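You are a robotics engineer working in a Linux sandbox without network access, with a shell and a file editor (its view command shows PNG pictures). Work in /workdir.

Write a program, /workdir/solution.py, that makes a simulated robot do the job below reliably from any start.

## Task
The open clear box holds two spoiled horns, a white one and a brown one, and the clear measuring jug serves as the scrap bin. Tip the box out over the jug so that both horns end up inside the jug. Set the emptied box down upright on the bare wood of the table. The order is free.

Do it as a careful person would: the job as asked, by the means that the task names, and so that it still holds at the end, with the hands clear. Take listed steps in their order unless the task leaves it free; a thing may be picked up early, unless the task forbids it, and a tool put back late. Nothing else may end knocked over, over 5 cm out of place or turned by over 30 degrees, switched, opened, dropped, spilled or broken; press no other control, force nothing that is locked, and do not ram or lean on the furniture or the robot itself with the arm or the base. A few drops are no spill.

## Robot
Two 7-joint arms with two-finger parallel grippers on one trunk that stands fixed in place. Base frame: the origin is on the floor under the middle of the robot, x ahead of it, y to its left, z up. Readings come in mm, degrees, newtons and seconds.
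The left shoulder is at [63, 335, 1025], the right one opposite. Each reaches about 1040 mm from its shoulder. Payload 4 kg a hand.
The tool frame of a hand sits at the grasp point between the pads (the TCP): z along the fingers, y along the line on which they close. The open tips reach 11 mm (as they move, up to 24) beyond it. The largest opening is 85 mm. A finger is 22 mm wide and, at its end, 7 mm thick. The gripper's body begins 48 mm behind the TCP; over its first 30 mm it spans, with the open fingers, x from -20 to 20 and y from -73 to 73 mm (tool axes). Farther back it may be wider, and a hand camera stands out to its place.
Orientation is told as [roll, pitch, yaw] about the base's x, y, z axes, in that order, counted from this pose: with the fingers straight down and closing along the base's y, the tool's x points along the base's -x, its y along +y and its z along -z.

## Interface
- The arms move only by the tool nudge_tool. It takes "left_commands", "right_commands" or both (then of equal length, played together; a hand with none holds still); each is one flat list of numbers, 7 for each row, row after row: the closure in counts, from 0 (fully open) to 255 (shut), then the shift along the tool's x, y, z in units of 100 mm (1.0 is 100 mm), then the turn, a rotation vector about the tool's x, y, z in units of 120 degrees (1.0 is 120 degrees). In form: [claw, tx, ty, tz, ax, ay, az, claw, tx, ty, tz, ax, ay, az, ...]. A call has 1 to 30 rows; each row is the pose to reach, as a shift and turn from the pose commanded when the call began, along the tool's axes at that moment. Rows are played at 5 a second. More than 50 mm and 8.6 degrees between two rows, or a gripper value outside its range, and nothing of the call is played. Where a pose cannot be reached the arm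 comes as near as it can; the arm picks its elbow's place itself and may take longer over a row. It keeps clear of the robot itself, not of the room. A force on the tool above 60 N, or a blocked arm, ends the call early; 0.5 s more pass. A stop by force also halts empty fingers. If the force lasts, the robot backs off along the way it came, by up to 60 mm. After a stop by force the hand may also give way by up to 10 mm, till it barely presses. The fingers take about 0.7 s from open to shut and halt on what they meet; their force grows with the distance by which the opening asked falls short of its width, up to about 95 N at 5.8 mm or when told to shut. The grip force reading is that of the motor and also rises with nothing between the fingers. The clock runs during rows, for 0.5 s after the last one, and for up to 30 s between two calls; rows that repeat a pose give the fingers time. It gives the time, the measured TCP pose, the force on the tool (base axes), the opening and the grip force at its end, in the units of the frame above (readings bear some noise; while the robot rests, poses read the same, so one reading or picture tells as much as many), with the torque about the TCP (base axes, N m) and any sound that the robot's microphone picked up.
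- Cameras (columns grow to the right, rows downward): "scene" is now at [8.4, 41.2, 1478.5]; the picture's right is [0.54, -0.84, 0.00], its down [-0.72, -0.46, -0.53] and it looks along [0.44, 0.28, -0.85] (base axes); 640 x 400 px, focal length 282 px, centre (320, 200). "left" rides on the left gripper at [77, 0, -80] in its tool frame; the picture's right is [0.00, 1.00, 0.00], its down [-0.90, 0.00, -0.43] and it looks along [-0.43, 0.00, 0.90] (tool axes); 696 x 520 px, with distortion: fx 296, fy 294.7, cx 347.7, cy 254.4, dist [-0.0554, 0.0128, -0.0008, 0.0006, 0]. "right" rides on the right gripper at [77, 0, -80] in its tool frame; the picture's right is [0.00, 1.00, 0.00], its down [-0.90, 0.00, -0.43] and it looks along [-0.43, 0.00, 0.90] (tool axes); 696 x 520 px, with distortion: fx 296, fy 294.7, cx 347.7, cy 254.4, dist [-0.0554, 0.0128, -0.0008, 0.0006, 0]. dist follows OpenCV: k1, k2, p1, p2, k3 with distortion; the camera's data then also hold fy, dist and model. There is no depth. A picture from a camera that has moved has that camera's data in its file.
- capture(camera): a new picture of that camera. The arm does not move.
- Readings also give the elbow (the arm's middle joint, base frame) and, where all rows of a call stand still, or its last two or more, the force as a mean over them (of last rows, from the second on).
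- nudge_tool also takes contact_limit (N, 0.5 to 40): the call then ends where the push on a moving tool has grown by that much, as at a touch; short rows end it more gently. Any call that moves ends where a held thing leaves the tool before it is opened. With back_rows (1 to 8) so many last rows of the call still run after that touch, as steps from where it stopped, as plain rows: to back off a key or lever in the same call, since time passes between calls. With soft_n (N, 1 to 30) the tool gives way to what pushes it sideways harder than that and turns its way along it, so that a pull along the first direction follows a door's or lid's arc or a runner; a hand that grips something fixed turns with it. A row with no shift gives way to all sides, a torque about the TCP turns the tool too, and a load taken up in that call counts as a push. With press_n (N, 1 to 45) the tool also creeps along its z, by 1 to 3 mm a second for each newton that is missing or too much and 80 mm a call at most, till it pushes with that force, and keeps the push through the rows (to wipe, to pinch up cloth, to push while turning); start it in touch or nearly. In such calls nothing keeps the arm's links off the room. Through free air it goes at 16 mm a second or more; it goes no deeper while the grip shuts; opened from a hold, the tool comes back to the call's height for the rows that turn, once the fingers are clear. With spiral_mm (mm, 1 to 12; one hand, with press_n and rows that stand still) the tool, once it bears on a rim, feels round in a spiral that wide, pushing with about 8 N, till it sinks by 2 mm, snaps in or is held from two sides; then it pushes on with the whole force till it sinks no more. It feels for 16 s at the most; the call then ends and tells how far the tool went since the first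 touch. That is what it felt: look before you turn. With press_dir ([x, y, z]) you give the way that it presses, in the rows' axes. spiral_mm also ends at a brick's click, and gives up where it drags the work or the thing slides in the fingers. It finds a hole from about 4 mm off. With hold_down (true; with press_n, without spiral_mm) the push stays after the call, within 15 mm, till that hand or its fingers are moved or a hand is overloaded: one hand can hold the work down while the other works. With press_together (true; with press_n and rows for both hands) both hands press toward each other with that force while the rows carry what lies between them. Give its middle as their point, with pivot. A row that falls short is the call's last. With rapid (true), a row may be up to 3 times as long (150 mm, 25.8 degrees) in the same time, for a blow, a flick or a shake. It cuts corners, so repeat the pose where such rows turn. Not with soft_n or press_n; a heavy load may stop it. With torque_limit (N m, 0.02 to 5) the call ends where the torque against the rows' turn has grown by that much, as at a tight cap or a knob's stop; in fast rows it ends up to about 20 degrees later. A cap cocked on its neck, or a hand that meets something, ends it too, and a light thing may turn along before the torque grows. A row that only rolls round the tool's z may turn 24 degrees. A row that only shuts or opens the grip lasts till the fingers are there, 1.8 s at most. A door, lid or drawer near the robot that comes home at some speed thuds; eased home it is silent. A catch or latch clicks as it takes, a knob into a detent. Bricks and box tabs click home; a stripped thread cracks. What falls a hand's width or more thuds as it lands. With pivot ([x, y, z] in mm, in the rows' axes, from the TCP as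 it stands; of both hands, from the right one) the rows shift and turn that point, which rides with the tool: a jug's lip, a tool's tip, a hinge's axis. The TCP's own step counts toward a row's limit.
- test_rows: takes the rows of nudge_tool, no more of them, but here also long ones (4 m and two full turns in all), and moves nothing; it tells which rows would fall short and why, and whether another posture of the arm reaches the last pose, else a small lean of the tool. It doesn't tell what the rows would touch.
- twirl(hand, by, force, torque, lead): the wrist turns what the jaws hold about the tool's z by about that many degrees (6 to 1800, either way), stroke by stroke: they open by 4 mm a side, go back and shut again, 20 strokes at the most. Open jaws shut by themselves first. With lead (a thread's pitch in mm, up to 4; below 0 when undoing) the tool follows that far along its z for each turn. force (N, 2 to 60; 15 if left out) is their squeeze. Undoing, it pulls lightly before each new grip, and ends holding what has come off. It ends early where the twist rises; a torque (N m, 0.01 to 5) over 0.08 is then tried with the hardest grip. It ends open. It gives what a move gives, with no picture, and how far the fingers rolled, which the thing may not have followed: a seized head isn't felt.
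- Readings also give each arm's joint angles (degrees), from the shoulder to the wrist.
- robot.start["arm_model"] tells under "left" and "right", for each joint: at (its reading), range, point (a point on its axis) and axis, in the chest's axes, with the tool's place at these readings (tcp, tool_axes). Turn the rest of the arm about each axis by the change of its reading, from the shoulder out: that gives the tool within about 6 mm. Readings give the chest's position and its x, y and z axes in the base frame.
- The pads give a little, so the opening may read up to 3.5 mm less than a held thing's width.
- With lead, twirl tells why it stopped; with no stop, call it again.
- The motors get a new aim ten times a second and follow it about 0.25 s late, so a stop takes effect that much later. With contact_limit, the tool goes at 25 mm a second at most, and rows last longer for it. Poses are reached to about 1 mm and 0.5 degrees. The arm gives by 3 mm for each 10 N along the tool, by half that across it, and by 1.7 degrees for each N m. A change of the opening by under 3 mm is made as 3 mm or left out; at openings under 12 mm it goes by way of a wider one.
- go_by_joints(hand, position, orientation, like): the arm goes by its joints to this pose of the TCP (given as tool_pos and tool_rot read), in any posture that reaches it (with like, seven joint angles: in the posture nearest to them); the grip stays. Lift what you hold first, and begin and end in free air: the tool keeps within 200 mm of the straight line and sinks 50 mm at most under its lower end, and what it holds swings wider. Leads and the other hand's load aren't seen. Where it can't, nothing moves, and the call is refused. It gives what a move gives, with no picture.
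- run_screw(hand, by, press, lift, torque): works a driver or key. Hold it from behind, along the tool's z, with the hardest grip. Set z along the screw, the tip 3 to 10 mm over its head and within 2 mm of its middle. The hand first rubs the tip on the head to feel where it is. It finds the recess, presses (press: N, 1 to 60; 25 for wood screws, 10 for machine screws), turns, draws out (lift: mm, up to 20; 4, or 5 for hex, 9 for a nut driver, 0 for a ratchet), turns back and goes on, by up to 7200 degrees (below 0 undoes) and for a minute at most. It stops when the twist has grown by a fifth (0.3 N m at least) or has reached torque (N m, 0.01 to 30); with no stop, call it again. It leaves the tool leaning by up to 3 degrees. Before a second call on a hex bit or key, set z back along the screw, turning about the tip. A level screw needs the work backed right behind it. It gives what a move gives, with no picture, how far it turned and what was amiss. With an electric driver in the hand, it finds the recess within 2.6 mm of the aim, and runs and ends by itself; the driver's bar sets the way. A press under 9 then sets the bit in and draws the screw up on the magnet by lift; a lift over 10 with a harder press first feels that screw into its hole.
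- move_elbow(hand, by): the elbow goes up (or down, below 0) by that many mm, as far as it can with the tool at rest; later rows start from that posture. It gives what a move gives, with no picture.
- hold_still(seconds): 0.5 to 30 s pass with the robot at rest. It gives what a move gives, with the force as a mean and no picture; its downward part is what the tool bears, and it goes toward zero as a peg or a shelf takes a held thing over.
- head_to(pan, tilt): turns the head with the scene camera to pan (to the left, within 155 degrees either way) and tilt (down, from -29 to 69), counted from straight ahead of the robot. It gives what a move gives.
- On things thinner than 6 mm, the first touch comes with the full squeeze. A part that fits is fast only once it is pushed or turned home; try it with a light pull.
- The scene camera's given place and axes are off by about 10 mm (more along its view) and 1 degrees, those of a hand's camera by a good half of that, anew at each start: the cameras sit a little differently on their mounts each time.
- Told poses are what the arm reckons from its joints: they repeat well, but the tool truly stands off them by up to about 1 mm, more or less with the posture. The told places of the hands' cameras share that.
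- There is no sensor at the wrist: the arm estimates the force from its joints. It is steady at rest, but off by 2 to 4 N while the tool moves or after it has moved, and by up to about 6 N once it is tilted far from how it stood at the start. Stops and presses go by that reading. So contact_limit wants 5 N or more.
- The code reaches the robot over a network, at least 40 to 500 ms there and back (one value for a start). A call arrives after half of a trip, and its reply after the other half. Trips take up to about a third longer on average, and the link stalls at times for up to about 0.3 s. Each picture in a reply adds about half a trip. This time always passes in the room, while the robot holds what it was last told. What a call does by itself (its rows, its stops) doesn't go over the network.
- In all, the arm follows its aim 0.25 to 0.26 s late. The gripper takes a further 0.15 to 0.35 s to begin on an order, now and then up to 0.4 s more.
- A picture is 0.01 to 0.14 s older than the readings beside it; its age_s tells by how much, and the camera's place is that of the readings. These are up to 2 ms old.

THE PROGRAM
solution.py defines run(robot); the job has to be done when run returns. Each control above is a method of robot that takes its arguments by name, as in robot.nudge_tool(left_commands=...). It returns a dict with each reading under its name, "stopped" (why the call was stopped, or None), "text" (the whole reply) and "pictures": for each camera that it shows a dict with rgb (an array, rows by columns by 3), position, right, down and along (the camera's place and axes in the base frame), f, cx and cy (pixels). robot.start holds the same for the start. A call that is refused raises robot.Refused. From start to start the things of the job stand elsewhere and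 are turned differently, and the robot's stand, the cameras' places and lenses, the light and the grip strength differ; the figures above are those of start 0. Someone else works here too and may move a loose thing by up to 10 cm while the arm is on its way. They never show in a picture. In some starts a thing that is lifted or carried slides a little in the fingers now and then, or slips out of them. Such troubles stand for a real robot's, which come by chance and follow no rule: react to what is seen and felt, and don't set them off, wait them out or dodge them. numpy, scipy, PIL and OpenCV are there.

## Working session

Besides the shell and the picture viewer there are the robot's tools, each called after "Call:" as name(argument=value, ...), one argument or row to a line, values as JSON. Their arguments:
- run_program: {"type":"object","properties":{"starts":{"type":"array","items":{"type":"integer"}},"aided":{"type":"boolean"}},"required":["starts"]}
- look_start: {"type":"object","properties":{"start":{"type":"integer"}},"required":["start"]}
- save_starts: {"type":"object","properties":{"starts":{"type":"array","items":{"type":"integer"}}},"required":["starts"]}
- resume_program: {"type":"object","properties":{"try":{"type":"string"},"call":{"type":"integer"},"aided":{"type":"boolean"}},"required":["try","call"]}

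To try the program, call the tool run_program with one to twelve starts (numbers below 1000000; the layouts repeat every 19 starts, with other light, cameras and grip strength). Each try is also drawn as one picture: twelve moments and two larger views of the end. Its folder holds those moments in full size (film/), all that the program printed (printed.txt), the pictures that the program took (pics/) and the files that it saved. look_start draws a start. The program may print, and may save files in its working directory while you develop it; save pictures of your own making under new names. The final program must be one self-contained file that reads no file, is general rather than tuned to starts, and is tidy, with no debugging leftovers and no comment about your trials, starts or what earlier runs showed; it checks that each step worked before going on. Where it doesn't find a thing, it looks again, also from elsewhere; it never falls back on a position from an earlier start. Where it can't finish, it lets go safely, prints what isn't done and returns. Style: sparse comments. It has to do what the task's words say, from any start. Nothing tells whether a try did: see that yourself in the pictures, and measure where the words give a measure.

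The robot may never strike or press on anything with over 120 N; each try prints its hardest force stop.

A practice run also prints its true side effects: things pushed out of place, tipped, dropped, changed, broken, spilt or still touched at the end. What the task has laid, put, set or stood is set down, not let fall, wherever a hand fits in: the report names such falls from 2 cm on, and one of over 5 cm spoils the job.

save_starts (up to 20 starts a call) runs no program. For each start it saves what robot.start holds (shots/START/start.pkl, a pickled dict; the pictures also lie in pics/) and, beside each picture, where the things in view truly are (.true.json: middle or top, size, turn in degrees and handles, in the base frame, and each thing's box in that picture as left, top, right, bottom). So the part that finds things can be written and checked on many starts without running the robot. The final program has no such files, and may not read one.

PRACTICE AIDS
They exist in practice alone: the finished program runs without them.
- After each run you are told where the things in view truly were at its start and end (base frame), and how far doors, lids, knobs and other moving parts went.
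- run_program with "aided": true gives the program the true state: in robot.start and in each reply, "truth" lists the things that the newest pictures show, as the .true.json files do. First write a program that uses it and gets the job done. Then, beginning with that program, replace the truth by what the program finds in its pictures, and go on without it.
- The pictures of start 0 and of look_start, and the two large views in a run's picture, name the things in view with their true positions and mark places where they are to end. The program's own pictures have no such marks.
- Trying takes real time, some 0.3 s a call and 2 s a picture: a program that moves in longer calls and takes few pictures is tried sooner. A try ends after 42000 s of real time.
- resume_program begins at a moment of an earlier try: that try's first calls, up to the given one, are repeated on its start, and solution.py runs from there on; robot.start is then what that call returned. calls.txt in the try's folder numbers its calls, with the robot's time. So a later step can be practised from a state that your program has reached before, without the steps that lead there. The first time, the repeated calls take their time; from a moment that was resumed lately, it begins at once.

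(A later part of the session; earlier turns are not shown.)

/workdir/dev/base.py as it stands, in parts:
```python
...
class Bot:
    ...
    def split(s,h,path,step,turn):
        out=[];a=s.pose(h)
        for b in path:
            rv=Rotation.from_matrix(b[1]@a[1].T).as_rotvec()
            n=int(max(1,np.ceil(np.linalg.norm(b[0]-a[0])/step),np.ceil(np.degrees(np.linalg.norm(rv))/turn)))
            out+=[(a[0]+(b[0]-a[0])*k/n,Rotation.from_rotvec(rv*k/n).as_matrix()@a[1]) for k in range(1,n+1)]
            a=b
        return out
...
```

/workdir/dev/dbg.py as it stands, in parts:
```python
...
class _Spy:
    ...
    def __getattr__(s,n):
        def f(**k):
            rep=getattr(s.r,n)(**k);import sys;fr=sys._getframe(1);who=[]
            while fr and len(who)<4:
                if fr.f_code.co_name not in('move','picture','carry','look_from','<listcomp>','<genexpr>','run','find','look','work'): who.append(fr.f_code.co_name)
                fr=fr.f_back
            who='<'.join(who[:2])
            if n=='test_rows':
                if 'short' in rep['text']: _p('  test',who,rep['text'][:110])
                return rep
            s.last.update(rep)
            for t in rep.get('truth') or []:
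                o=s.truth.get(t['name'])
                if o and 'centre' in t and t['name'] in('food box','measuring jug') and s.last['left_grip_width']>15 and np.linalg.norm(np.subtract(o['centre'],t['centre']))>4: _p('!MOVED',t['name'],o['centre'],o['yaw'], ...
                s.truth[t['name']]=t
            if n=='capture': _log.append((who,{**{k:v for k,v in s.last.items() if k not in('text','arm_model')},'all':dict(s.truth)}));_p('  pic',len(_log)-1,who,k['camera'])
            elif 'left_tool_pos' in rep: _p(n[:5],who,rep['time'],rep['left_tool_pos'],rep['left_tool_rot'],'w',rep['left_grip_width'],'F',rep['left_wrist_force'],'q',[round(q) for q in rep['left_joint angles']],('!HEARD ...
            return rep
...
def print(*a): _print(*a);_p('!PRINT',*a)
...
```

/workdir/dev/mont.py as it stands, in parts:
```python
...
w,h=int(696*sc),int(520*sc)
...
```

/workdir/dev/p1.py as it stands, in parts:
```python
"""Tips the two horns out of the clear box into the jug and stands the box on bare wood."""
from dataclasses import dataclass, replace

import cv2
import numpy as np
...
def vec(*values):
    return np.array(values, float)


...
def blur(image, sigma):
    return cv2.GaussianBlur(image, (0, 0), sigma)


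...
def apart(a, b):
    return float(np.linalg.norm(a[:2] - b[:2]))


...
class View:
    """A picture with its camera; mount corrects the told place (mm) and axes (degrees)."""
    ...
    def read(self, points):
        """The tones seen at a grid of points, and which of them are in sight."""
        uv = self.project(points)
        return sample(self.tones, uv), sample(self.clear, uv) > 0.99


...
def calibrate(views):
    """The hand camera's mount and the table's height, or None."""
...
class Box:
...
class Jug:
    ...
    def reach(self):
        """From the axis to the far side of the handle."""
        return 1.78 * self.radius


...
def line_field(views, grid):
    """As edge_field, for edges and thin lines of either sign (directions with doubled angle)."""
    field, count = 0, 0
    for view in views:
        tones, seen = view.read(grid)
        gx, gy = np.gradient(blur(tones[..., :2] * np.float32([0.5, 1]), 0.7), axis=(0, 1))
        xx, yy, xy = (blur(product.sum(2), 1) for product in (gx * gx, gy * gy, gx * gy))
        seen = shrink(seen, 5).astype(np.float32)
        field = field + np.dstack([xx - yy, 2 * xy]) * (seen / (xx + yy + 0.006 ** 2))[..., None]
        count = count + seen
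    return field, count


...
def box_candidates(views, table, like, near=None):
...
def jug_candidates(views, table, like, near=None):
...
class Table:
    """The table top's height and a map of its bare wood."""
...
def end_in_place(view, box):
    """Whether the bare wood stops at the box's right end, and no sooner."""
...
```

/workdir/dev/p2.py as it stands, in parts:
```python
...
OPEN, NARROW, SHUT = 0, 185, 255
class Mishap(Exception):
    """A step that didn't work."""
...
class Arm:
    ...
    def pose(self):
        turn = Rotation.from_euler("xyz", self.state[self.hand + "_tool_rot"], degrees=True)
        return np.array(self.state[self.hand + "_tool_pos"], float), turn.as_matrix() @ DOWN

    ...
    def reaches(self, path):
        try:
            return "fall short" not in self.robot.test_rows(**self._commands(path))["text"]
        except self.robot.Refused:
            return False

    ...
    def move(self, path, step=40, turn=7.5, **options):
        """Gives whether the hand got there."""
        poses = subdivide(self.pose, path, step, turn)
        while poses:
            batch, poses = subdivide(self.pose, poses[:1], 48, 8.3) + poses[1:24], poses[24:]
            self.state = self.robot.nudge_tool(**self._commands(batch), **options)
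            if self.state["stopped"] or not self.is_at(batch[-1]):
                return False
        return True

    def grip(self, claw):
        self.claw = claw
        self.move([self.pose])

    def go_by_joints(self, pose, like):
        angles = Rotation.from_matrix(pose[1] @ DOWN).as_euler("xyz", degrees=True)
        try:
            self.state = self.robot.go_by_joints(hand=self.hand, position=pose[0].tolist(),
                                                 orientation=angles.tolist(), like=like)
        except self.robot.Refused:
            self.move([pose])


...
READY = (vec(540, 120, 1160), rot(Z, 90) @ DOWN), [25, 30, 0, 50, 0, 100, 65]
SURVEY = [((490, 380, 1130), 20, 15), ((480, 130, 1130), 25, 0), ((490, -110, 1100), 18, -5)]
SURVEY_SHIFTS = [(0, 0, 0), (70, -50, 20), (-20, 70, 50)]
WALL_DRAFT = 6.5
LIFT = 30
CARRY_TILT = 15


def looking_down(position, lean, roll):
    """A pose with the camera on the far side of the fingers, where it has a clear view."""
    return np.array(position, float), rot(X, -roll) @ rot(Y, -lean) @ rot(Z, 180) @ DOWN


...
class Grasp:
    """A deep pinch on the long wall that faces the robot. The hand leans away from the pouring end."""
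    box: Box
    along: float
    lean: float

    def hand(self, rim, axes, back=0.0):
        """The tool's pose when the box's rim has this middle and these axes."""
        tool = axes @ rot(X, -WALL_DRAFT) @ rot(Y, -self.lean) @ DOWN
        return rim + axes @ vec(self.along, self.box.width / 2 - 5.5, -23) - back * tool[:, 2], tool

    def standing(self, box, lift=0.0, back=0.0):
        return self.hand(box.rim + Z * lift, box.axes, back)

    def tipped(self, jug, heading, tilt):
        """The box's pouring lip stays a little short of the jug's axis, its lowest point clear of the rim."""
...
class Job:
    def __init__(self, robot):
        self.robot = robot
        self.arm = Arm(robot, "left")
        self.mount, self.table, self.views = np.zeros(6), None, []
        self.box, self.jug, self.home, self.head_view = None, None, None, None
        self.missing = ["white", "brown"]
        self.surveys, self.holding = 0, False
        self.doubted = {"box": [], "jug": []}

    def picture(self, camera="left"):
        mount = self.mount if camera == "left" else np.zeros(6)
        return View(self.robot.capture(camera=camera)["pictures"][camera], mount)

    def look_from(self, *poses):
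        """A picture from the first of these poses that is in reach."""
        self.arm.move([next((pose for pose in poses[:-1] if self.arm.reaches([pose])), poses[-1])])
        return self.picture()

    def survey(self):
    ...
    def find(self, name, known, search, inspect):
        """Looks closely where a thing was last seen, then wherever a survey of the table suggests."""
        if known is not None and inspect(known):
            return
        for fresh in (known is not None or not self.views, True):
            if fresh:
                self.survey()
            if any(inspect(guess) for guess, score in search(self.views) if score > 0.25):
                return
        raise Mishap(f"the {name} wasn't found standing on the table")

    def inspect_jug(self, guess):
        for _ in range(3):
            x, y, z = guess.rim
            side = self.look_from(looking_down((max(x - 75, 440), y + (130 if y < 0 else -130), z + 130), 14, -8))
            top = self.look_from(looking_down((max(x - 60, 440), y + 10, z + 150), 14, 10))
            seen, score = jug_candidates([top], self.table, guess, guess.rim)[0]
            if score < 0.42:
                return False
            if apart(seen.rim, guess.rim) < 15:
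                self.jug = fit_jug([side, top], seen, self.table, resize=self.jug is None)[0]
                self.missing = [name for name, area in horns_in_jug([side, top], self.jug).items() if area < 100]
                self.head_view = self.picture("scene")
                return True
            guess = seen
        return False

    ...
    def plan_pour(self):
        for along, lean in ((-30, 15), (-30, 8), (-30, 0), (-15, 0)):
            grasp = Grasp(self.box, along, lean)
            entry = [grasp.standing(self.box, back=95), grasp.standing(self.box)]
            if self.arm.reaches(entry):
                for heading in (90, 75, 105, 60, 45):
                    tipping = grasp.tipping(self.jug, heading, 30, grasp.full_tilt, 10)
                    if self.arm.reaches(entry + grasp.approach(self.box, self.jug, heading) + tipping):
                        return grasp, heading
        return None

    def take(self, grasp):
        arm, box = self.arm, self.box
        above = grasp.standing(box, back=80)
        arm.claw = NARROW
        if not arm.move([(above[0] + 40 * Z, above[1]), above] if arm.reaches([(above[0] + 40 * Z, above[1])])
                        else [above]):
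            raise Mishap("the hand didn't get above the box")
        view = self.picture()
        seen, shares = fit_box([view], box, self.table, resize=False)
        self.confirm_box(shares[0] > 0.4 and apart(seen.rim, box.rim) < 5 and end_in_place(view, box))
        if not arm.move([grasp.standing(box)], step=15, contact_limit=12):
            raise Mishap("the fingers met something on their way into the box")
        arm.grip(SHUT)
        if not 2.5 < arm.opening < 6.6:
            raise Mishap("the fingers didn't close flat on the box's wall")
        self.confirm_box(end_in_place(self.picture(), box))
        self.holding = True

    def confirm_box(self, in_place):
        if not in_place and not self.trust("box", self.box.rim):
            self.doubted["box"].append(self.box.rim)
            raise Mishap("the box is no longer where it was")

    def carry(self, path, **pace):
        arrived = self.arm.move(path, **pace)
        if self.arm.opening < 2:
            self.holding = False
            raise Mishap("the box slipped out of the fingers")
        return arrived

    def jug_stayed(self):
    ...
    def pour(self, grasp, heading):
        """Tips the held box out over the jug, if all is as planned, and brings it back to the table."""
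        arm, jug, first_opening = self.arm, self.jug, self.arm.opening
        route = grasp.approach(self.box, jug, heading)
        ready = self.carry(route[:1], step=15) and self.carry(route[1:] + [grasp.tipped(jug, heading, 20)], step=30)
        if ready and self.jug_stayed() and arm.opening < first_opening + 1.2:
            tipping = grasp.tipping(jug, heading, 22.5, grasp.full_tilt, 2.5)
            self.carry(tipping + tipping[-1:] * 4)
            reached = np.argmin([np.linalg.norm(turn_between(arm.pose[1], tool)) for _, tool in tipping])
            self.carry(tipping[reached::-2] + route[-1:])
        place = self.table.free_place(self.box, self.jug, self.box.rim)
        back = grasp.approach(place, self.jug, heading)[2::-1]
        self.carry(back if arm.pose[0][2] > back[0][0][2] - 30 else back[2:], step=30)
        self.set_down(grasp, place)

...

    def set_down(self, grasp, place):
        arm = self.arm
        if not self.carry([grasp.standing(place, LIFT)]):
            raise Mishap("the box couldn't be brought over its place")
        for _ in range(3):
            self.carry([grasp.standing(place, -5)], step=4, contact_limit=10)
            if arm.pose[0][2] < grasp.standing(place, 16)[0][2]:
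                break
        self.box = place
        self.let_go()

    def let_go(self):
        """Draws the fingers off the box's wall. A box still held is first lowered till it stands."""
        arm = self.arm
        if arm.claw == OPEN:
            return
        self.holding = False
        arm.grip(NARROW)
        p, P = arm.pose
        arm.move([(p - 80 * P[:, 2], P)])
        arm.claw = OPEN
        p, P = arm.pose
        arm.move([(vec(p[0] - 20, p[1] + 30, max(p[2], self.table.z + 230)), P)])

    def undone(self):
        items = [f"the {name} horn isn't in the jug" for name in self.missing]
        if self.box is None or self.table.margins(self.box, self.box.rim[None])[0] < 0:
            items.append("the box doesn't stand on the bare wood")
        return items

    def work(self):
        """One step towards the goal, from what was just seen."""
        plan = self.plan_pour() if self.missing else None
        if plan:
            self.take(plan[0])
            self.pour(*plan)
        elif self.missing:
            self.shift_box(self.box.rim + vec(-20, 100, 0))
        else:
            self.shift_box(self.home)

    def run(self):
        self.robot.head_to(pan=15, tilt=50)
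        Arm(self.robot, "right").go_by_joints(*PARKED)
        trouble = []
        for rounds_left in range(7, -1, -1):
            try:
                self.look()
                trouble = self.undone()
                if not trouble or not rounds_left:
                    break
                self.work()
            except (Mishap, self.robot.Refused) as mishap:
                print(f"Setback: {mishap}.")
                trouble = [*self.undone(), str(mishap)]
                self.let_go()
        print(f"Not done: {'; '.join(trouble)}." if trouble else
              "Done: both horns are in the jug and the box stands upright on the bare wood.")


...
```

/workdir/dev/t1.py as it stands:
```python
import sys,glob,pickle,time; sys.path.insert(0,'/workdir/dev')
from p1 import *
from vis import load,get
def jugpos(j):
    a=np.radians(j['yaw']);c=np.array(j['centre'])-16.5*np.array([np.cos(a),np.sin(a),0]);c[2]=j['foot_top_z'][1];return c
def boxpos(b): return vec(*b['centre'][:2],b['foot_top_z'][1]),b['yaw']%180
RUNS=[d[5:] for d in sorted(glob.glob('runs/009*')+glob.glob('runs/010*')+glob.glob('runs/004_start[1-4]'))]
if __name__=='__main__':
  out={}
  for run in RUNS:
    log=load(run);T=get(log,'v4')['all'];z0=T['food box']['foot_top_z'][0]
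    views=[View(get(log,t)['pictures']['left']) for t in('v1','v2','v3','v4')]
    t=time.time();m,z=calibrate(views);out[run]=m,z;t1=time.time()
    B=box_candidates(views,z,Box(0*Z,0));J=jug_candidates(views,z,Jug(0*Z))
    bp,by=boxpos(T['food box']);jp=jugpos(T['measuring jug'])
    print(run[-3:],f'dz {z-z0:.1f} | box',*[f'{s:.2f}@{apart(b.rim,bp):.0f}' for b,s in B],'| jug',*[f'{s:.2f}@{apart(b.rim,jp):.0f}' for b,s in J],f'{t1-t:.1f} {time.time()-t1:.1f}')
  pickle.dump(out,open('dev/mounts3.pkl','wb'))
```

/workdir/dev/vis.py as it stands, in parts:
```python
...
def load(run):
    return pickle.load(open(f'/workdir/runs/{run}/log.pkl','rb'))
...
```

```bash
cd /workdir && cat dev/exp8.py dev/t8.py dev/vis.py; ls runs | tail -20; ls runs/012*/ | head -30
```

```text
def run(robot):
    spy=_Spy(robot);j=Job(spy)
    spy.head_to(pan=15,tilt=50);Arm(spy,'right').go_by_joints(*PARKED);j.arm.go_by_joints(*READY);j.picture()
    for place,lean,roll in [((490,430,1110),20,32),((480,130,1130),25,0),((490,-110,1100),18,-5),((490,40,1100),20,-32),((420,130,1100),52,0),((640,200,1110),0,0)]:
        p=looking_down(place,lean,roll);ok=j.arm.move([p]*4);j.picture();_p('ok',ok)
    r=spy.move_elbow(hand='left',by=300);_p(r['text'][:300])
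    r=spy.move_elbow(hand='left',by=300);_p(r['text'][:300])
    _pk.dump(_log,open('log.pkl','wb'))
import sys; sys.path.insert(0,'/workdir/dev')
from t1 import *
np.set_printoptions(precision=1,suppress=True,linewidth=200)
for d in sorted(glob.glob('runs/012*')):
    run=d[5:];log=load(run);z0=log[-1][1]['all']['food box']['foot_top_z'][0]
    P=[d['pictures']['left'] for t,d in log if 'left' in d['pictures']];print(run[-3:],end=' ')
    for idx in((0,1,2,3),(0,1,2,3,4),(0,1,2,3,5,6),(0,1,2,3,4,5),(0,1,2,3,4,5,6)):
        t=time.time();r=calibrate([View(P[i]) for i in idx]);print(r and r[0][:3],r and f'{r[1]-z0:.1f}',end=' | ')
    print(f'{time.time()-t:.1f}s')
o=[]
for run in RUNS:
    log=load(run);z0=get(log,'v4')['all']['food box']['foot_top_z'][0]
    r=calibrate([View(get(log,t)['pictures']['left']) for t in('v1','v2','v3','v4')]);o.append(r[1]-z0 if r else np.nan)
print(np.array(o))
import numpy as np, cv2, pickle, time
from scipy.spatial.transform import Rotation
from scipy.optimize import least_squares
X,Y,Z=np.eye(3)
def rot(ax,deg): return Rotation.from_rotvec(np.radians(deg)*np.asarray(ax,float)).as_matrix()
class View:
    def __init__(s,pic,mount=None):
        s.rgb=pic['rgb'];s.told_p=np.array(pic['position'],float)
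        s.told_R=Rotation.from_matrix(np.c_[pic['right'],pic['down'],pic['along']]).as_matrix()
        s.K=np.array([[pic['f'],0,pic['cx']],[0,pic.get('fy',pic['f']),pic['cy']],[0,0,1.]])
        s.dist=np.array(pic.get('dist',np.zeros(5)),float)
        s.correct(np.zeros(6) if mount is None else mount)
    def correct(s,m):
        s.p=s.told_p+s.told_R@m[:3];s.R=s.told_R@Rotation.from_rotvec(np.radians(m[3:6])).as_matrix()
    def project(s,P):
        c=(P-s.p)@s.R;z=np.maximum(c[...,2],1e-3);x,y=c[...,0]/z,c[...,1]/z
        k1,k2,p1,p2,k3=s.dist;r=np.minimum(x*x+y*y,4);g=1+r*(k1+r*(k2+r*k3))
        return np.stack([s.K[0,0]*(x*g+2*p1*x*y+p2*(r+2*x*x))+s.K[0,2],s.K[1,1]*(y*g+p1*(r+2*y*y)+2*p2*x*y)+s.K[1,2]],-1)
    def local_rays(s,uv):
        n=cv2.undistortPoints(np.asarray(uv,np.float64).reshape(-1,1,2),s.K,s.dist).reshape(-1,2)
        n=np.c_[n,np.ones(len(n))];return n/np.linalg.norm(n,axis=1)[:,None]
    def on_plane(s,uv,z):
        d=s.local_rays(uv)@s.R.T;return s.p+d*((z-s.p[2])/d[:,2])[:,None]
def meet(p,a,q,b):
    w=q-p;ab=(a*b).sum(1);wa=(w*a).sum(-1);wb=(w*b).sum(-1);den=np.maximum(1-ab*ab,1e-6)
    s=(wa-ab*wb)/den;t=(ab*wa-wb)/den
    n=np.cross(a,b);n/=np.linalg.norm(n,axis=1)[:,None]+1e-9
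    return (p+a*s[:,None]+q+b*t[:,None])/2,(w*n).sum(-1)/np.maximum(np.hypot(s,t),50),np.minimum(s,t)
def features(v):
    g=cv2.cvtColor(v.rgb,cv2.COLOR_RGB2GRAY)
    k,d=cv2.SIFT_create(2500,contrastThreshold=0.015,enable_precise_upscale=True).detectAndCompute(g,None)
    return v.local_rays([p.pt for p in k]),d
def calibrate(views,off=0):
    F=[features(v) for v in views];pairs=[]
    for i in range(len(views)):
        for j in range(i):
            m=cv2.BFMatcher().knnMatch(F[i][1],F[j][1],k=2)
            m=np.array([(a.queryIdx,a.trainIdx) for a,b in m if a.distance<.75*b.distance])
            if len(m)==0: continue
            a,b=F[i][0][m[:,0]],F[j][0][m[:,1]]
            P,e,s=meet(views[i].p,a@views[i].R.T,views[j].p,b@views[j].R.T)
            ok=(abs(e)<.05)&(s>150)&(s<1000)&(P[:,2]>600)&(P[:,2]<1000)
            pairs.append((i,j,a[ok],b[ok]))
    def tri(m):
        for v in views: v.correct(m)
        o=[meet(views[i].p,a@views[i].R.T,views[j].p,b@views[j].R.T) for i,j,a,b in pairs]
        return np.vstack([x[0] for x in o]),np.concatenate([x[1] for x in o])*300
    m=np.zeros(6)
    for sc in(3,1,.4):
        m=least_squares(lambda m:np.r_[tri(m)[1],m/np.array([6,6,6,.6,.6,.6])*.5],m,loss='cauchy',f_scale=sc).x
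    P,e=tri(m);P=P[abs(e)<.6]
    return m,P,e,[len(p[2]) for p in pairs]
def load(run):
    return pickle.load(open(f'/workdir/runs/{run}/log.pkl','rb'))
def get(log,tag,cam='left',k=-1):
    r=[d for t,d in log if t==tag and cam in d['pictures']];return r[k] if r else None
def sample(img,uv,border=0):
    return cv2.remap(img,uv[...,0].astype(np.float32),uv[...,1].astype(np.float32),cv2.INTER_LINEAR,borderMode=cv2.BORDER_CONSTANT,borderValue=border)
def free_mask(v):
    g=cv2.GaussianBlur(v.rgb.max(2),(0,0),1.5);h,w=g.shape
    dark=(g<0.3*np.percentile(g,75)).astype(np.uint8)
    n,lab=cv2.connectedComponents(dark)
    ids=np.unique(lab[-1]);m=np.isin(lab,ids[ids>0]);m[:int(.5*h)]=0
    m=cv2.dilate(cv2.morphologyEx(m.astype(np.uint8),cv2.MORPH_CLOSE,np.ones((21,21),np.uint8)),np.ones((11,11),np.uint8))
    m[:3]=m[-3:]=1;m[:,:3]=m[:,-3:]=1
    return m==0
def plane_matches(views,z,res=1.25):
    xs,ys=np.arange(380,1150,res),np.arange(-550,700,res)
    G=np.dstack([*np.meshgrid(xs,ys,indexing='ij'),np.full((len(xs),len(ys)),z)])
    maps=[]
    for v in views:
        uv=v.project(G);g=np.log(v.rgb.astype(np.float32).mean(2)+8)
        o=cv2.GaussianBlur(sample(g,uv),(0,0),1.2);ok=sample(free_mask(v).astype(np.float32),uv)>.99
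        hp=o-cv2.GaussianBlur(o,(0,0),5);hp/=np.sqrt(cv2.GaussianBlur(hp*hp,(0,0),10)+.01**2)
        maps.append((np.clip(128+45*hp,0,255).astype(np.uint8),cv2.erode(ok.astype(np.uint8),np.ones((31,31),np.uint8))))
    pairs=[]
    for i in range(len(views)):
        for j in range(i):
            (A,ma),(B,mb)=maps[i],maps[j]
            p=cv2.goodFeaturesToTrack(A,500,.08,14,mask=ma&mb,blockSize=15)
            if p is None: continue
            kw=dict(winSize=(25,25),maxLevel=1)
            q,ok,err=cv2.calcOpticalFlowPyrLK(A,B,p,None,**kw);r,ok2,_=cv2.calcOpticalFlowPyrLK(B,A,q,None,**kw)
            good=(ok&ok2).ravel().astype(bool)&(np.linalg.norm(r-p,axis=2).ravel()<.3)&(err.ravel()<20)
            if good.sum()<5: continue
            def rays(v,u): u=u[good,0];return v.local_rays(v.project(np.c_[xs[0]+u[:,1]*res,ys[0]+u[:,0]*res,np.full(len(u),z)]))
            pairs.append((i,j,rays(views[i],p),rays(views[j],q)))
    return pairs
def adjust(views,pairs,m,scales,z=None):
    def tri(m):
        for v in views: v.correct(m)
        o=[meet(views[i].p,a@views[i].R.T,views[j].p,b@views[j].R.T) for i,j,a,b in pairs]
        return np.vstack([x[0] for x in o]),np.concatenate([x[1] for x in o])*300
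    for sc in scales:
        m=least_squares(lambda m:np.r_[tri(m)[1],m/np.array([6,6,6,.6,.6,.6])*.5],m,loss='cauchy',f_scale=sc).x
    return (m,*tri(m))
def floor_of(zs):
    h,ed=np.histogram(zs,np.arange(600,1000,1.));h=np.convolve(h,[1,2,3,2,1],'same');zz=ed[np.argmax(h>.4*h.max())]+2
    for _ in range(3): zz=np.median(zs[abs(zs-zz)<4])
    return zz
010_start108
010_start109
010_start110
010_start111
010_start112
010_start113
010_start114
010_start122
011_start200
011_start201
011_start202
011_start205
012_start200
012_start202
012_start206
012_start207
012_start208
012_start209
012_start210
012_start211
runs/012_start200/:
calls.txt
film
film.png
log.pkl
out.txt
pics
printed.txt
solution.py

runs/012_start202/:
calls.txt
film
film.png
log.pkl
out.txt
pics
printed.txt
solution.py

runs/012_start206/:
calls.txt
film
film.png
log.pkl
out.txt
pics
printed.txt
solution.py
```

View /workdir/start0/pics/000_scene.png

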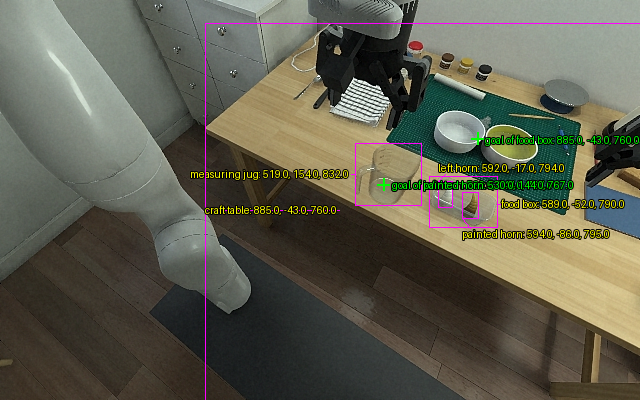

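```bash
cd /workdir && head -30 dev/t1.py; cat dev/mont.py | head -20; cat > dev/t11.py <<'EOF'
import sys; sys.path.insert(0,'/workdir/dev')
from t1 import *
np.set_printoptions(precision=2,suppress=True,linewidth=200)
ims=[]
for d in sorted(glob.glob('runs/012*')):
    run=d[5:];log=load(run);T=log[-1][1]['all'];z0=T['food box']['foot_top_z'][0]
    P=[d['pictures']['left'] for t,d in log if 'left' in d['pictures']]
    V=[View(p) for p in P];m,z=calibrate(V)
    jy=np.radians(T['measuring jug']['yaw']);jc=np.array(T['measuring jug']['centre'][:2])-16.5*np.array([np.cos(jy),np.sin(jy)])
    print(run[-3:],f'{z-z0:.1f}',end=' ')
    for idx in((0,1,2,3),(0,1,2,3,4),(0,1,2,3,4,6),(0,1,2,3,4,5,6)):
        W=[V[i] for i in idx];tb=Table(W,z)
        b=box_candidates(W,tb,Box(0*Z,0));j=jug_candidates(W,tb,Jug(0*Z))
        print('| b %.0f %.2f %.2f j %.0f %.2f %.2f'%(apart(b[0][0].rim,np.array(T['food box']['centre'])),b[0][1],b[1][1],apart(j[0][0].rim,jc),j[0][1],j[1][1]),end=' ')
    print()
    ims.append(cv2.resize(tb.wood[::-1,::-1].astype(np.uint8)*255,None,fx=.7,fy=.7))
cv2.imwrite('dev/w.png',np.vstack([np.hstack(ims[:4]),np.hstack(ims[4:])]))
cv2.imwrite('dev/v.png',cv2.resize(np.vstack([np.hstack([p['rgb'] for p in P[:4]]),np.hstack([p['rgb'] for p in P[4:]+P[:1]])])[...,::-1],None,fx=.5,fy=.5,interpolation=cv2.INTER_AREA))
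EOF
python3 dev/t11.py
```

```text
import sys,glob,pickle,time; sys.path.insert(0,'/workdir/dev')
from p1 import *
from vis import load,get
def jugpos(j):
    a=np.radians(j['yaw']);c=np.array(j['centre'])-16.5*np.array([np.cos(a),np.sin(a),0]);c[2]=j['foot_top_z'][1];return c
def boxpos(b): return vec(*b['centre'][:2],b['foot_top_z'][1]),b['yaw']%180
RUNS=[d[5:] for d in sorted(glob.glob('runs/009*')+glob.glob('runs/010*')+glob.glob('runs/004_start[1-4]'))]
if __name__=='__main__':
  out={}
  for run in RUNS:
    log=load(run);T=get(log,'v4')['all'];z0=T['food box']['foot_top_z'][0]
    views=[View(get(log,t)['pictures']['left']) for t in('v1','v2','v3','v4')]
    t=time.time();m,z=calibrate(views);out[run]=m,z;t1=time.time()
    B=box_candidates(views,z,Box(0*Z,0));J=jug_candidates(views,z,Jug(0*Z))
    bp,by=boxpos(T['food box']);jp=jugpos(T['measuring jug'])
    print(run[-3:],f'dz {z-z0:.1f} | box',*[f'{s:.2f}@{apart(b.rim,bp):.0f}' for b,s in B],'| jug',*[f'{s:.2f}@{apart(b.rim,jp):.0f}' for b,s in J],f'{t1-t:.1f} {time.time()-t1:.1f}')
  pickle.dump(out,open('dev/mounts3.pkl','wb'))
import sys
from PIL import Image,ImageDraw
out=sys.argv[1];cols=int(sys.argv[2]);sc=float(sys.argv[3]);fs=sys.argv[4:]
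w,h=int(696*sc),int(520*sc)
M=Image.new('RGB',(w*cols,h*((len(fs)+cols-1)//cols)))
for i,f in enumerate(fs):
    m=Image.open(f).convert('RGB');m=m.resize((int(m.width*sc),int(m.height*sc)),Image.LANCZOS)
    ImageDraw.Draw(m).text((3,3),'/'.join(f.split('/')[-3::2]),fill=(255,255,0));M.paste(m,((i%cols)*w,(i//cols)*h))
M.save(out)
200 2.5 | b 2 0.78 0.52 j 4 0.33 0.27 | b 2 0.78 0.52 j 4 0.28 0.27 | b 2 0.79 0.52 j 4 0.29 0.26 | b 2 0.81 0.48 j 4 0.31 0.27 
202 2.7 | b 2 0.79 0.50 j 4 0.43 0.25 | b 2 0.79 0.50 j 4 0.44 0.25 | b 2 0.80 0.50 j 4 0.46 0.25 | b 2 0.81 0.50 j 4 0.43 0.35 
206 3.0 | b 5 0.84 0.51 j 2 0.39 0.29 | b 5 0.85 0.51 j 2 0.40 0.29 | b 5 0.85 0.51 j 2 0.40 0.28 | b 5 0.86 0.51 j 2 0.39 0.28 
207 0.5 | b 2 0.83 0.56 j 4 0.54 0.32 | b 2 0.83 0.36 j 4 0.50 0.30 | b 2 0.83 0.34 j 4 0.47 0.28 | b 2 0.83 0.39 j 4 0.45 0.24 
208 2.1 | b 2 0.85 0.49 j 4 0.47 0.27 | b 2 0.86 0.49 j 4 0.45 0.28 | b 2 0.87 0.49 j 4 0.43 0.26 | b 2 0.87 0.42 j 3 0.40 0.26 
209 1.8 | b 2 0.82 0.51 j 2 0.55 0.30 | b 2 0.83 0.51 j 2 0.51 0.30 | b 2 0.83 0.51 j 2 0.47 0.30 | b 2 0.83 0.46 j 1 0.48 0.30 
210 1.7 | b 2 0.76 0.42 j 2 0.45 0.27 | b 2 0.77 0.42 j 2 0.42 0.26 | b 2 0.78 0.42 j 2 0.40 0.24 | b 2 0.79 0.42 j 2 0.39 0.23 
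211 1.7 | b 4 0.77 0.57 j 2 0.37 0.28 | b 4 0.77 0.44 j 2 0.34 0.26 | b 4 0.78 0.44 j 1 0.35 0.24 | b 4 0.79 0.50 j 1 0.33 0.21 
```

View /workdir/dev/v.png

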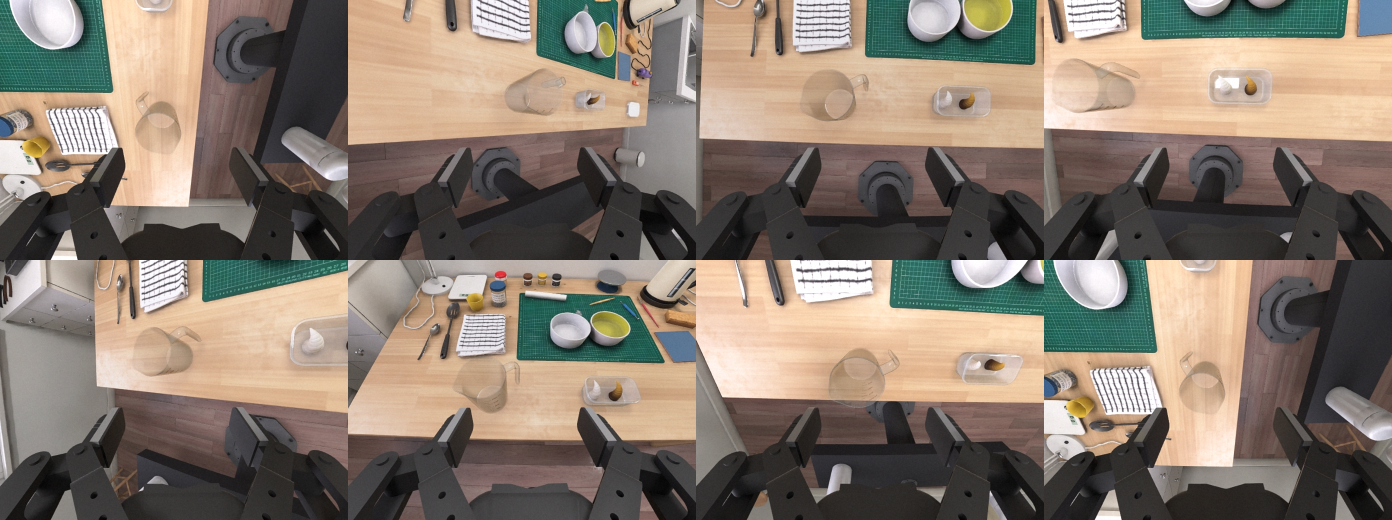

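View /workdir/dev/w.png

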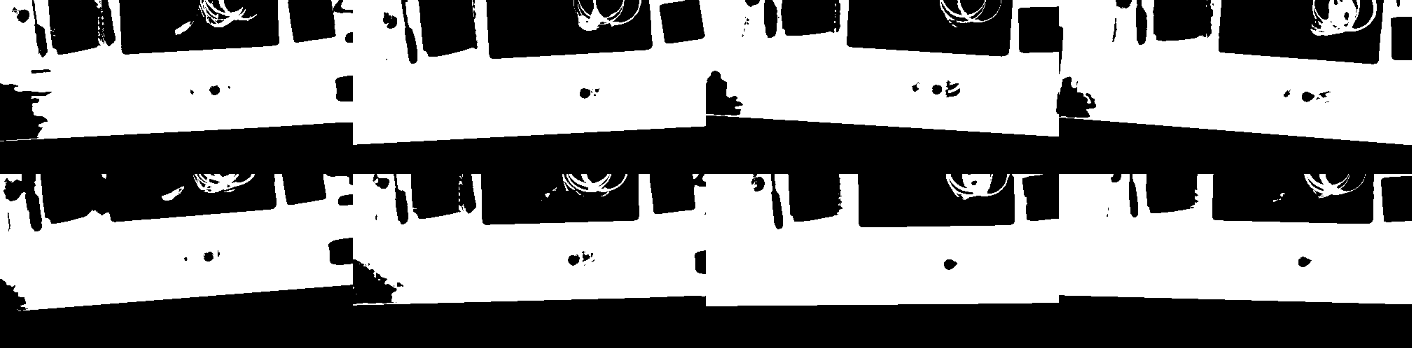

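```bash
cd /workdir && cp dev/p2.py dev/p2_v1.py && python3 - <<'EOF'
s=open('dev/p2.py').read()
def rep(a,b,n=1):
    global s
    assert s.count(a)==n,(a,s.count(a))
    s=s.replace(a,b)
rep('''    def go_by_joints(self, pose, like):''','''    def raise_elbow(self):
        """Keeps the elbow off the table and out of the head camera's sight."""
        try:
            self.state = self.robot.move_elbow(hand=self.hand, by=300)
        except self.robot.Refused:
            pass

    def go_by_joints(self, pose, like):''')
rep('''SURVEY = [((490, 380, 1130), 20, 15), ((480, 130, 1130), 25, 0), ((490, -110, 1100), 18, -5)]
''','''SURVEY = [((490, 430, 1110), 20, 32), ((480, 130, 1130), 25, 0), ((490, -110, 1100), 18, -5),
          ((490, 40, 1100), 20, -32), ((420, 130, 1100), 52, 0), ((640, 200, 1110), 0, 0)]
''')
rep('''    lean: float

''','''    lean: float
    depth: float

''')
rep("self.box.width / 2 - 5.5, -23)","self.box.width / 2 - 5.5, -self.depth)")
rep('''        self.surveys, self.holding = 0, False
''','''        self.held, self.depth, self.grip_places = None, 23, [-30, -15, -42]
        self.surveys, self.pours = 0, 0
''')
rep('''    def look_from(self, *poses):
        """A picture from the first of these poses that is in reach."""
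        self.arm.move([next((pose for pose in poses[:-1] if self.arm.reaches([pose])), poses[-1])])
        return self.picture()
''','''    def settle_at(self, *poses):
        """Comes to rest at the first of these poses that is in reach."""
        self.arm.move([next((pose for pose in poses[:-1] if self.arm.reaches([pose])), poses[-1])] * 3)

    def look_from(self, *poses):
        self.settle_at(*poses)
        return self.picture()
''')
rep("if score > 0.25):","if score > 0.2):")
rep('''            top = self.look_from(looking_down((max(x - 60, 440), y + 10, z + 150), 14, 10))
''','''            self.settle_at(looking_down((max(x - 60, 440), y + 10, z + 150), 14, 10))
            self.arm.raise_elbow()
            self.head_view, top = self.picture("scene"), self.picture()
''')
rep('''                self.head_view = self.picture("scene")
                return True''','''                return True''')
rep('''        for along, lean in ((-30, 15), (-30, 8), (-30, 0), (-15, 0)):
            grasp = Grasp(self.box, along, lean)
''','''        for along, lean in product(self.grip_places, (15, 8, 0)):
            grasp = Grasp(self.box, along, lean, self.depth)
''')
rep('''            raise Mishap("the fingers met something on their way into the box")
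        arm.grip(SHUT)
        if not 2.5 < arm.opening < 6.6:
            raise Mishap("the fingers didn't close flat on the box's wall")
        self.confirm_box(end_in_place(self.picture(), box))
        self.holding = True
''','''            self.grip_places.append(self.grip_places.pop(0))
            raise Mishap("the fingers met something on their way into the box")
        arm.grip(SHUT)
        if not WALL_OPENINGS[0] < arm.opening < WALL_OPENINGS[1]:
            if arm.opening < LIP_OPENING:
                self.depth = min(self.depth + 4, 31)
            else:
                self.grip_places.append(self.grip_places.pop(0))
            raise Mishap("the fingers didn't close flat on the box's wall")
        self.confirm_box(end_in_place(self.picture(), box))
        self.held = grasp
''')
rep('''WALL_DRAFT = 6.5
''','''WALL_DRAFT = 6.5
WALL_OPENINGS, LIP_OPENING = (2.5, 6.6), 9
''')
rep('''            self.holding = False
            raise Mishap("the box slipped''','''            self.held = None
            raise Mishap("the box slipped''')
rep('''        if ready and self.jug_stayed() and arm.opening < first_opening + 1.2:
''','''        arm.raise_elbow()
        if ready and self.jug_stayed() and arm.opening < first_opening + 1.2:
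            self.pours += 1
''')
rep("grasp = Grasp(self.box, along, lean)","grasp = Grasp(self.box, along, lean, self.depth)")
a=s.index("    def set_down(self");b=s.index("    def undone(self")
s=s[:a]+'''    def set_down(self, grasp, place):
        if not any(self.carry([grasp.standing(place, LIFT)]) for _ in range(3)):
            raise Mishap("the box couldn't be brought over its place")
        self.box = place
        self.let_go()

    def let_go(self):
        """Draws the fingers off the box's wall. A box still held is first lowered till it stands."""
        arm = self.arm
        if self.held:
            low, level = self.held.standing(self.box, -6)
            low = vec(*arm.pose[0][:2], low[2])
            for _ in range(3):
                arm.move([(low, level)], step=4, contact_limit=10)
                if arm.pose[0][2] < low[2] + 22:
                    break
            self.held = None
        if arm.claw != OPEN:
            arm.grip(NARROW)
            p, P = arm.pose
            arm.move([(p - 80 * P[:, 2], P)])
            arm.claw = OPEN
            p, P = arm.pose
            arm.move([(vec(p[0] - 20, p[1] + 30, max(p[2], self.table.z + 230)), P)])

'''+s[b:]
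rep('''        """One step towards the goal, from what was just seen."""
''','''        """One step towards the goal, from what was just seen."""
        self.arm.raise_elbow()
''')
rep('''                if not trouble or not rounds_left:''','''                if not trouble or not rounds_left or self.pours == MOST_POURS and self.missing:''')
rep('''CARRY_TILT = 15
''','''CARRY_TILT = 15
MOST_POURS = 3
''')
open('dev/p2.py','w').write(s)
s=open('dev/p1.py').read()
rep("from dataclasses import dataclass, replace\n","from dataclasses import dataclass, replace\nfrom itertools import product\n")
rep("for product in (gx * gx, gy * gy, gx * gy))","for term in (gx * gx, gy * gy, gx * gy))")
rep("blur(product.sum(2), 1)","blur(term.sum(2), 1)")
open('dev/p1.py','w').write(s)
s=open('dev/dbg.py').read()
rep("'q',[round(q) for q in rep['left_joint angles']],","'q',[round(q) for q in rep['left_joint angles']],'el',round(rep['left_elbow'][2]),")
rep("'look_from',","'look_from','settle_at',")
open('dev/dbg.py','w').write(s)
EOF
cat dev/p1.py dev/p2.py dev/dbg.py > solution.py && python3 -m pyflakes solution.py | head; 
cat > dev/sumry.py <<'EOF'
import sys,glob,re,pickle,numpy as np
np.set_printoptions(precision=0,suppress=True,linewidth=200)
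for d in sorted(glob.glob('/workdir/runs/'+sys.argv[1]+'*')):
    L=open(d+'/out.txt').read().split('\n');log=pickle.load(open(d+'/log.pkl','rb'));o=[d.split('start')[1]]
    T=log[6][1]['all'] if len(log)>6 else {}
    z=[float(re.findall(r'([\d.]+)\)$',l)[0]) for l in L if l.startswith('# calibrate (')]
    if T and z: o.append('dz %.1f'%(z[0]-T['food box']['foot_top_z'][0]))
    o.append('w '+'/'.join(re.findall(r' w ([\d.]+)',l)[0] for l in L if re.match(r'nudge (grip<take|pour|let_go)',l) and float(re.findall(r' w ([\d.]+)',l)[0])<12))
    o.append('el %d'%min(int(x) for l in L for x in re.findall(r' el (\d+)',l)))
    o.append('sh '+','.join('%s:%.2f'%(re.sub(r'[ .]+',' ',m[0]).strip(),float(m[1])) for l in L for m in re.findall(r'jug_shift \(array\(\[(.*),  *0\. *\]\), ([\d.]+)',l)))
    o.append('h '+' '.join('%s/%s'%m for l in L for m in re.findall(r"horns_in_jug {'white': (\d+), 'brown': (\d+)",l)))
    o.append('t %s'%[l.split()[2] for l in L if l.startswith('nudge')][-1])
    print(*o,sep=' | ')
    for l in L:
        if '!MOVED' in l or '!PRINT Set' in l or '!PRINT Not' in l or 'Error' in l: print('     ',l[:150])
        if '!STOP' in l and not l.startswith('nudge let_go'): print('     ',l[:30],l[l.index('!STOP'):][:80])
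EOF
```

```text
python3.13: No module named pyflakes
```

Call:
run_program(
  starts=[304,305,306,307,308,309],
  aided=true,
)

```text
start 304: the program ran to its end; ended at 104 s after 62 calls; force stops 0; side effects: none; picture: runs/013_start304/film.png
truly, at the start (base frame, mm): left horn middle [592.0, -17.0, 794.0], turned -88.0 degrees; measuring jug middle [519.0, 154.0, 832.0], turned 139.0 degrees; painted horn middle [594.0, -86.0, 795.0], turned -88.0 degrees; food box middle [589.0, -52.0, 790.0], turned -88.0 degrees; craft table top [885.0, -43.0, 760.0], turned -88.0 degrees
truly, at the end (base frame, mm): left horn middle [518.0, 143.0, 775.0], turned 174.0 degrees; measuring jug middle [519.0, 153.0, 832.0], turned 139.0 degrees; painted horn middle [544.0, 144.0, 775.0], turned -161.0 degrees; food box middle [588.0, -52.0, 790.0], turned -88.0 degrees; craft table top [885.0, -43.0, 760.0], turned -88.0 degrees; white bowl middle [848.0, 44.0, 793.0], turned -88.0 degrees; green bowl middle [869.0, -109.0, 793.0], turned -88.0 degrees; cutting mat middle [949.0, -36.0, 761.0], turned -88.0 degrees
Done: both horns are in the jug and the box stands upright on the bare wood.

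start 305: the program ran to its end; ended at 95 s after 63 calls; force stops 0; side effects: none; picture: runs/013_start305/film.png
truly, at the start (base frame, mm): left horn middle [579.0, -99.0, 791.0], turned -89.0 degrees; measuring jug middle [558.0, 191.0, 828.0], turned -52.0 degrees; painted horn middle [579.0, -168.0, 792.0], turned -89.0 degrees; food box middle [575.0, -135.0, 786.0], turned -89.0 degrees; craft table top [871.0, -130.0, 756.0], turned -89.0 degrees
truly, at the end (base frame, mm): left horn middle [561.0, 197.0, 788.0], turned -11.0 degrees; measuring jug middle [557.0, 191.0, 828.0], turned -51.0 degrees; painted horn middle [540.0, 195.0, 771.0], turned -43.0 degrees; food box middle [576.0, -137.0, 786.0], turned -90.0 degrees; craft table top [871.0, -130.0, 756.0], turned -89.0 degrees; white bowl middle [836.0, -43.0, 789.0], turned -89.0 degrees; green bowl middle [854.0, -196.0, 789.0], turned -89.0 degrees; cutting mat middle [935.0, -125.0, 757.0], turned -89.0 degrees
Done: both horns are in the jug and the box stands upright on the bare wood.

start 306: the program ran to its end; ended at 110 s after 75 calls; force stops 0; side effects: none; picture: runs/013_start306/film.png
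truly, at the start (base frame, mm): left horn middle [590.0, -103.0, 796.0], turned -91.0 degrees; measuring jug middle [588.0, 216.0, 834.0], turned -62.0 degrees; painted horn middle [589.0, -172.0, 797.0], turned -91.0 degrees; food box middle [586.0, -139.0, 792.0], turned -91.0 degrees; craft table top [882.0, -146.0, 761.0], turned -91.0 degrees
truly, at the end (base frame, mm): left horn middle [561.0, 234.0, 776.0], turned 172.0 degrees; measuring jug middle [589.0, 214.0, 834.0], turned -64.0 degrees; painted horn middle [593.0, 205.0, 778.0], turned -36.0 degrees; food box middle [590.0, -65.0, 792.0], turned -90.0 degrees; craft table top [882.0, -146.0, 761.0], turned -91.0 degrees; white bowl middle [853.0, -54.0, 795.0], turned -91.0 degrees; green bowl middle [865.0, -212.0, 795.0], turned -91.0 degrees; cutting mat middle [946.0, -142.0, 763.0], turned -91.0 degrees
Done: both horns are in the jug and the box stands upright on the bare wood.

start 307: the program ran to its end; ended at 110 s after 62 calls; force stops 0; side effects: none; picture: runs/013_start307/film.png
truly, at the start (base frame, mm): left horn middle [601.0, -23.0, 803.0], turned -85.0 degrees; measuring jug middle [536.0, 189.0, 841.0], turned -76.0 degrees; painted horn middle [607.0, -92.0, 804.0], turned -85.0 degrees; food box middle [600.0, -58.0, 799.0], turned -85.0 degrees; craft table top [895.0, -31.0, 768.0], turned -85.0 degrees
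truly, at the end (base frame, mm): left horn middle [541.0, 216.0, 785.0], turned 71.0 degrees; measuring jug middle [535.0, 192.0, 841.0], turned -75.0 degrees; painted horn middle [550.0, 184.0, 804.0], turned -116.0 degrees; food box middle [599.0, -58.0, 799.0], turned -84.0 degrees; craft table top [895.0, -31.0, 768.0], turned -85.0 degrees; white bowl middle [852.0, 53.0, 802.0], turned -85.0 degrees; green bowl middle [882.0, -97.0, 802.0], turned -85.0 degrees; cutting mat middle [958.0, -20.0, 770.0], turned -85.0 degrees
Done: both horns are in the jug and the box stands upright on the bare wood.

start 308: the program ran to its end; ended at 103 s after 62 calls; force stops 0; side effects: none; picture: runs/013_start308/film.png
truly, at the start (base frame, mm): left horn middle [539.0, 0.0, 800.0], turned -85.0 degrees; measuring jug middle [435.0, 175.0, 837.0], turned 104.0 degrees; painted horn middle [545.0, -69.0, 801.0], turned -85.0 degrees; food box middle [538.0, -35.0, 795.0], turned -85.0 degrees; craft table top [833.0, -9.0, 765.0], turned -85.0 degrees
truly, at the end (base frame, mm): left horn middle [423.0, 167.0, 780.0], turned 162.0 degrees; measuring jug middle [435.0, 178.0, 837.0], turned 104.0 degrees; painted horn middle [454.0, 156.0, 780.0], turned -14.0 degrees; food box middle [536.0, -36.0, 795.0], turned -84.0 degrees; white bowl middle [792.0, 81.0, 798.0], turned -85.0 degrees; green bowl middle [822.0, -80.0, 798.0], turned -85.0 degrees; cutting mat middle [896.0, 1.0, 766.0], turned -85.0 degrees
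Done: both horns are in the jug and the box stands upright on the bare wood.

start 309: the program ran to its end; ended at 123 s after 68 calls; force stops 0; side effects: none; picture: runs/013_start309/film.png
truly, at the start (base frame, mm): left horn middle [573.0, 14.0, 789.0], turned -84.0 degrees; measuring jug middle [596.0, 249.0, 826.0], turned -76.0 degrees; painted horn middle [580.0, -55.0, 790.0], turned -84.0 degrees; food box middle [573.0, -22.0, 784.0], turned -84.0 degrees; craft table top [868.0, 8.0, 754.0], turned -84.0 degrees
truly, at the end (base frame, mm): left horn middle [565.0, 269.0, 772.0], turned -12.0 degrees; measuring jug middle [594.0, 254.0, 826.0], turned -74.0 degrees; painted horn middle [598.0, 257.0, 769.0], turned 48.0 degrees; food box middle [573.0, -24.0, 784.0], turned -84.0 degrees; white bowl middle [826.0, 94.0, 787.0], turned -84.0 degrees; green bowl middle [858.0, -60.0, 787.0], turned -84.0 degrees; cutting mat middle [931.0, 19.0, 755.0], turned -84.0 degrees
truly, parts that move: kitchen scale tare button slides from 0 (shut) to 2 (open) mm: -0 at the start, -0 to -0 on the way, -0 at the end
Done: both horns are in the jug and the box stands upright on the bare wood.
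```

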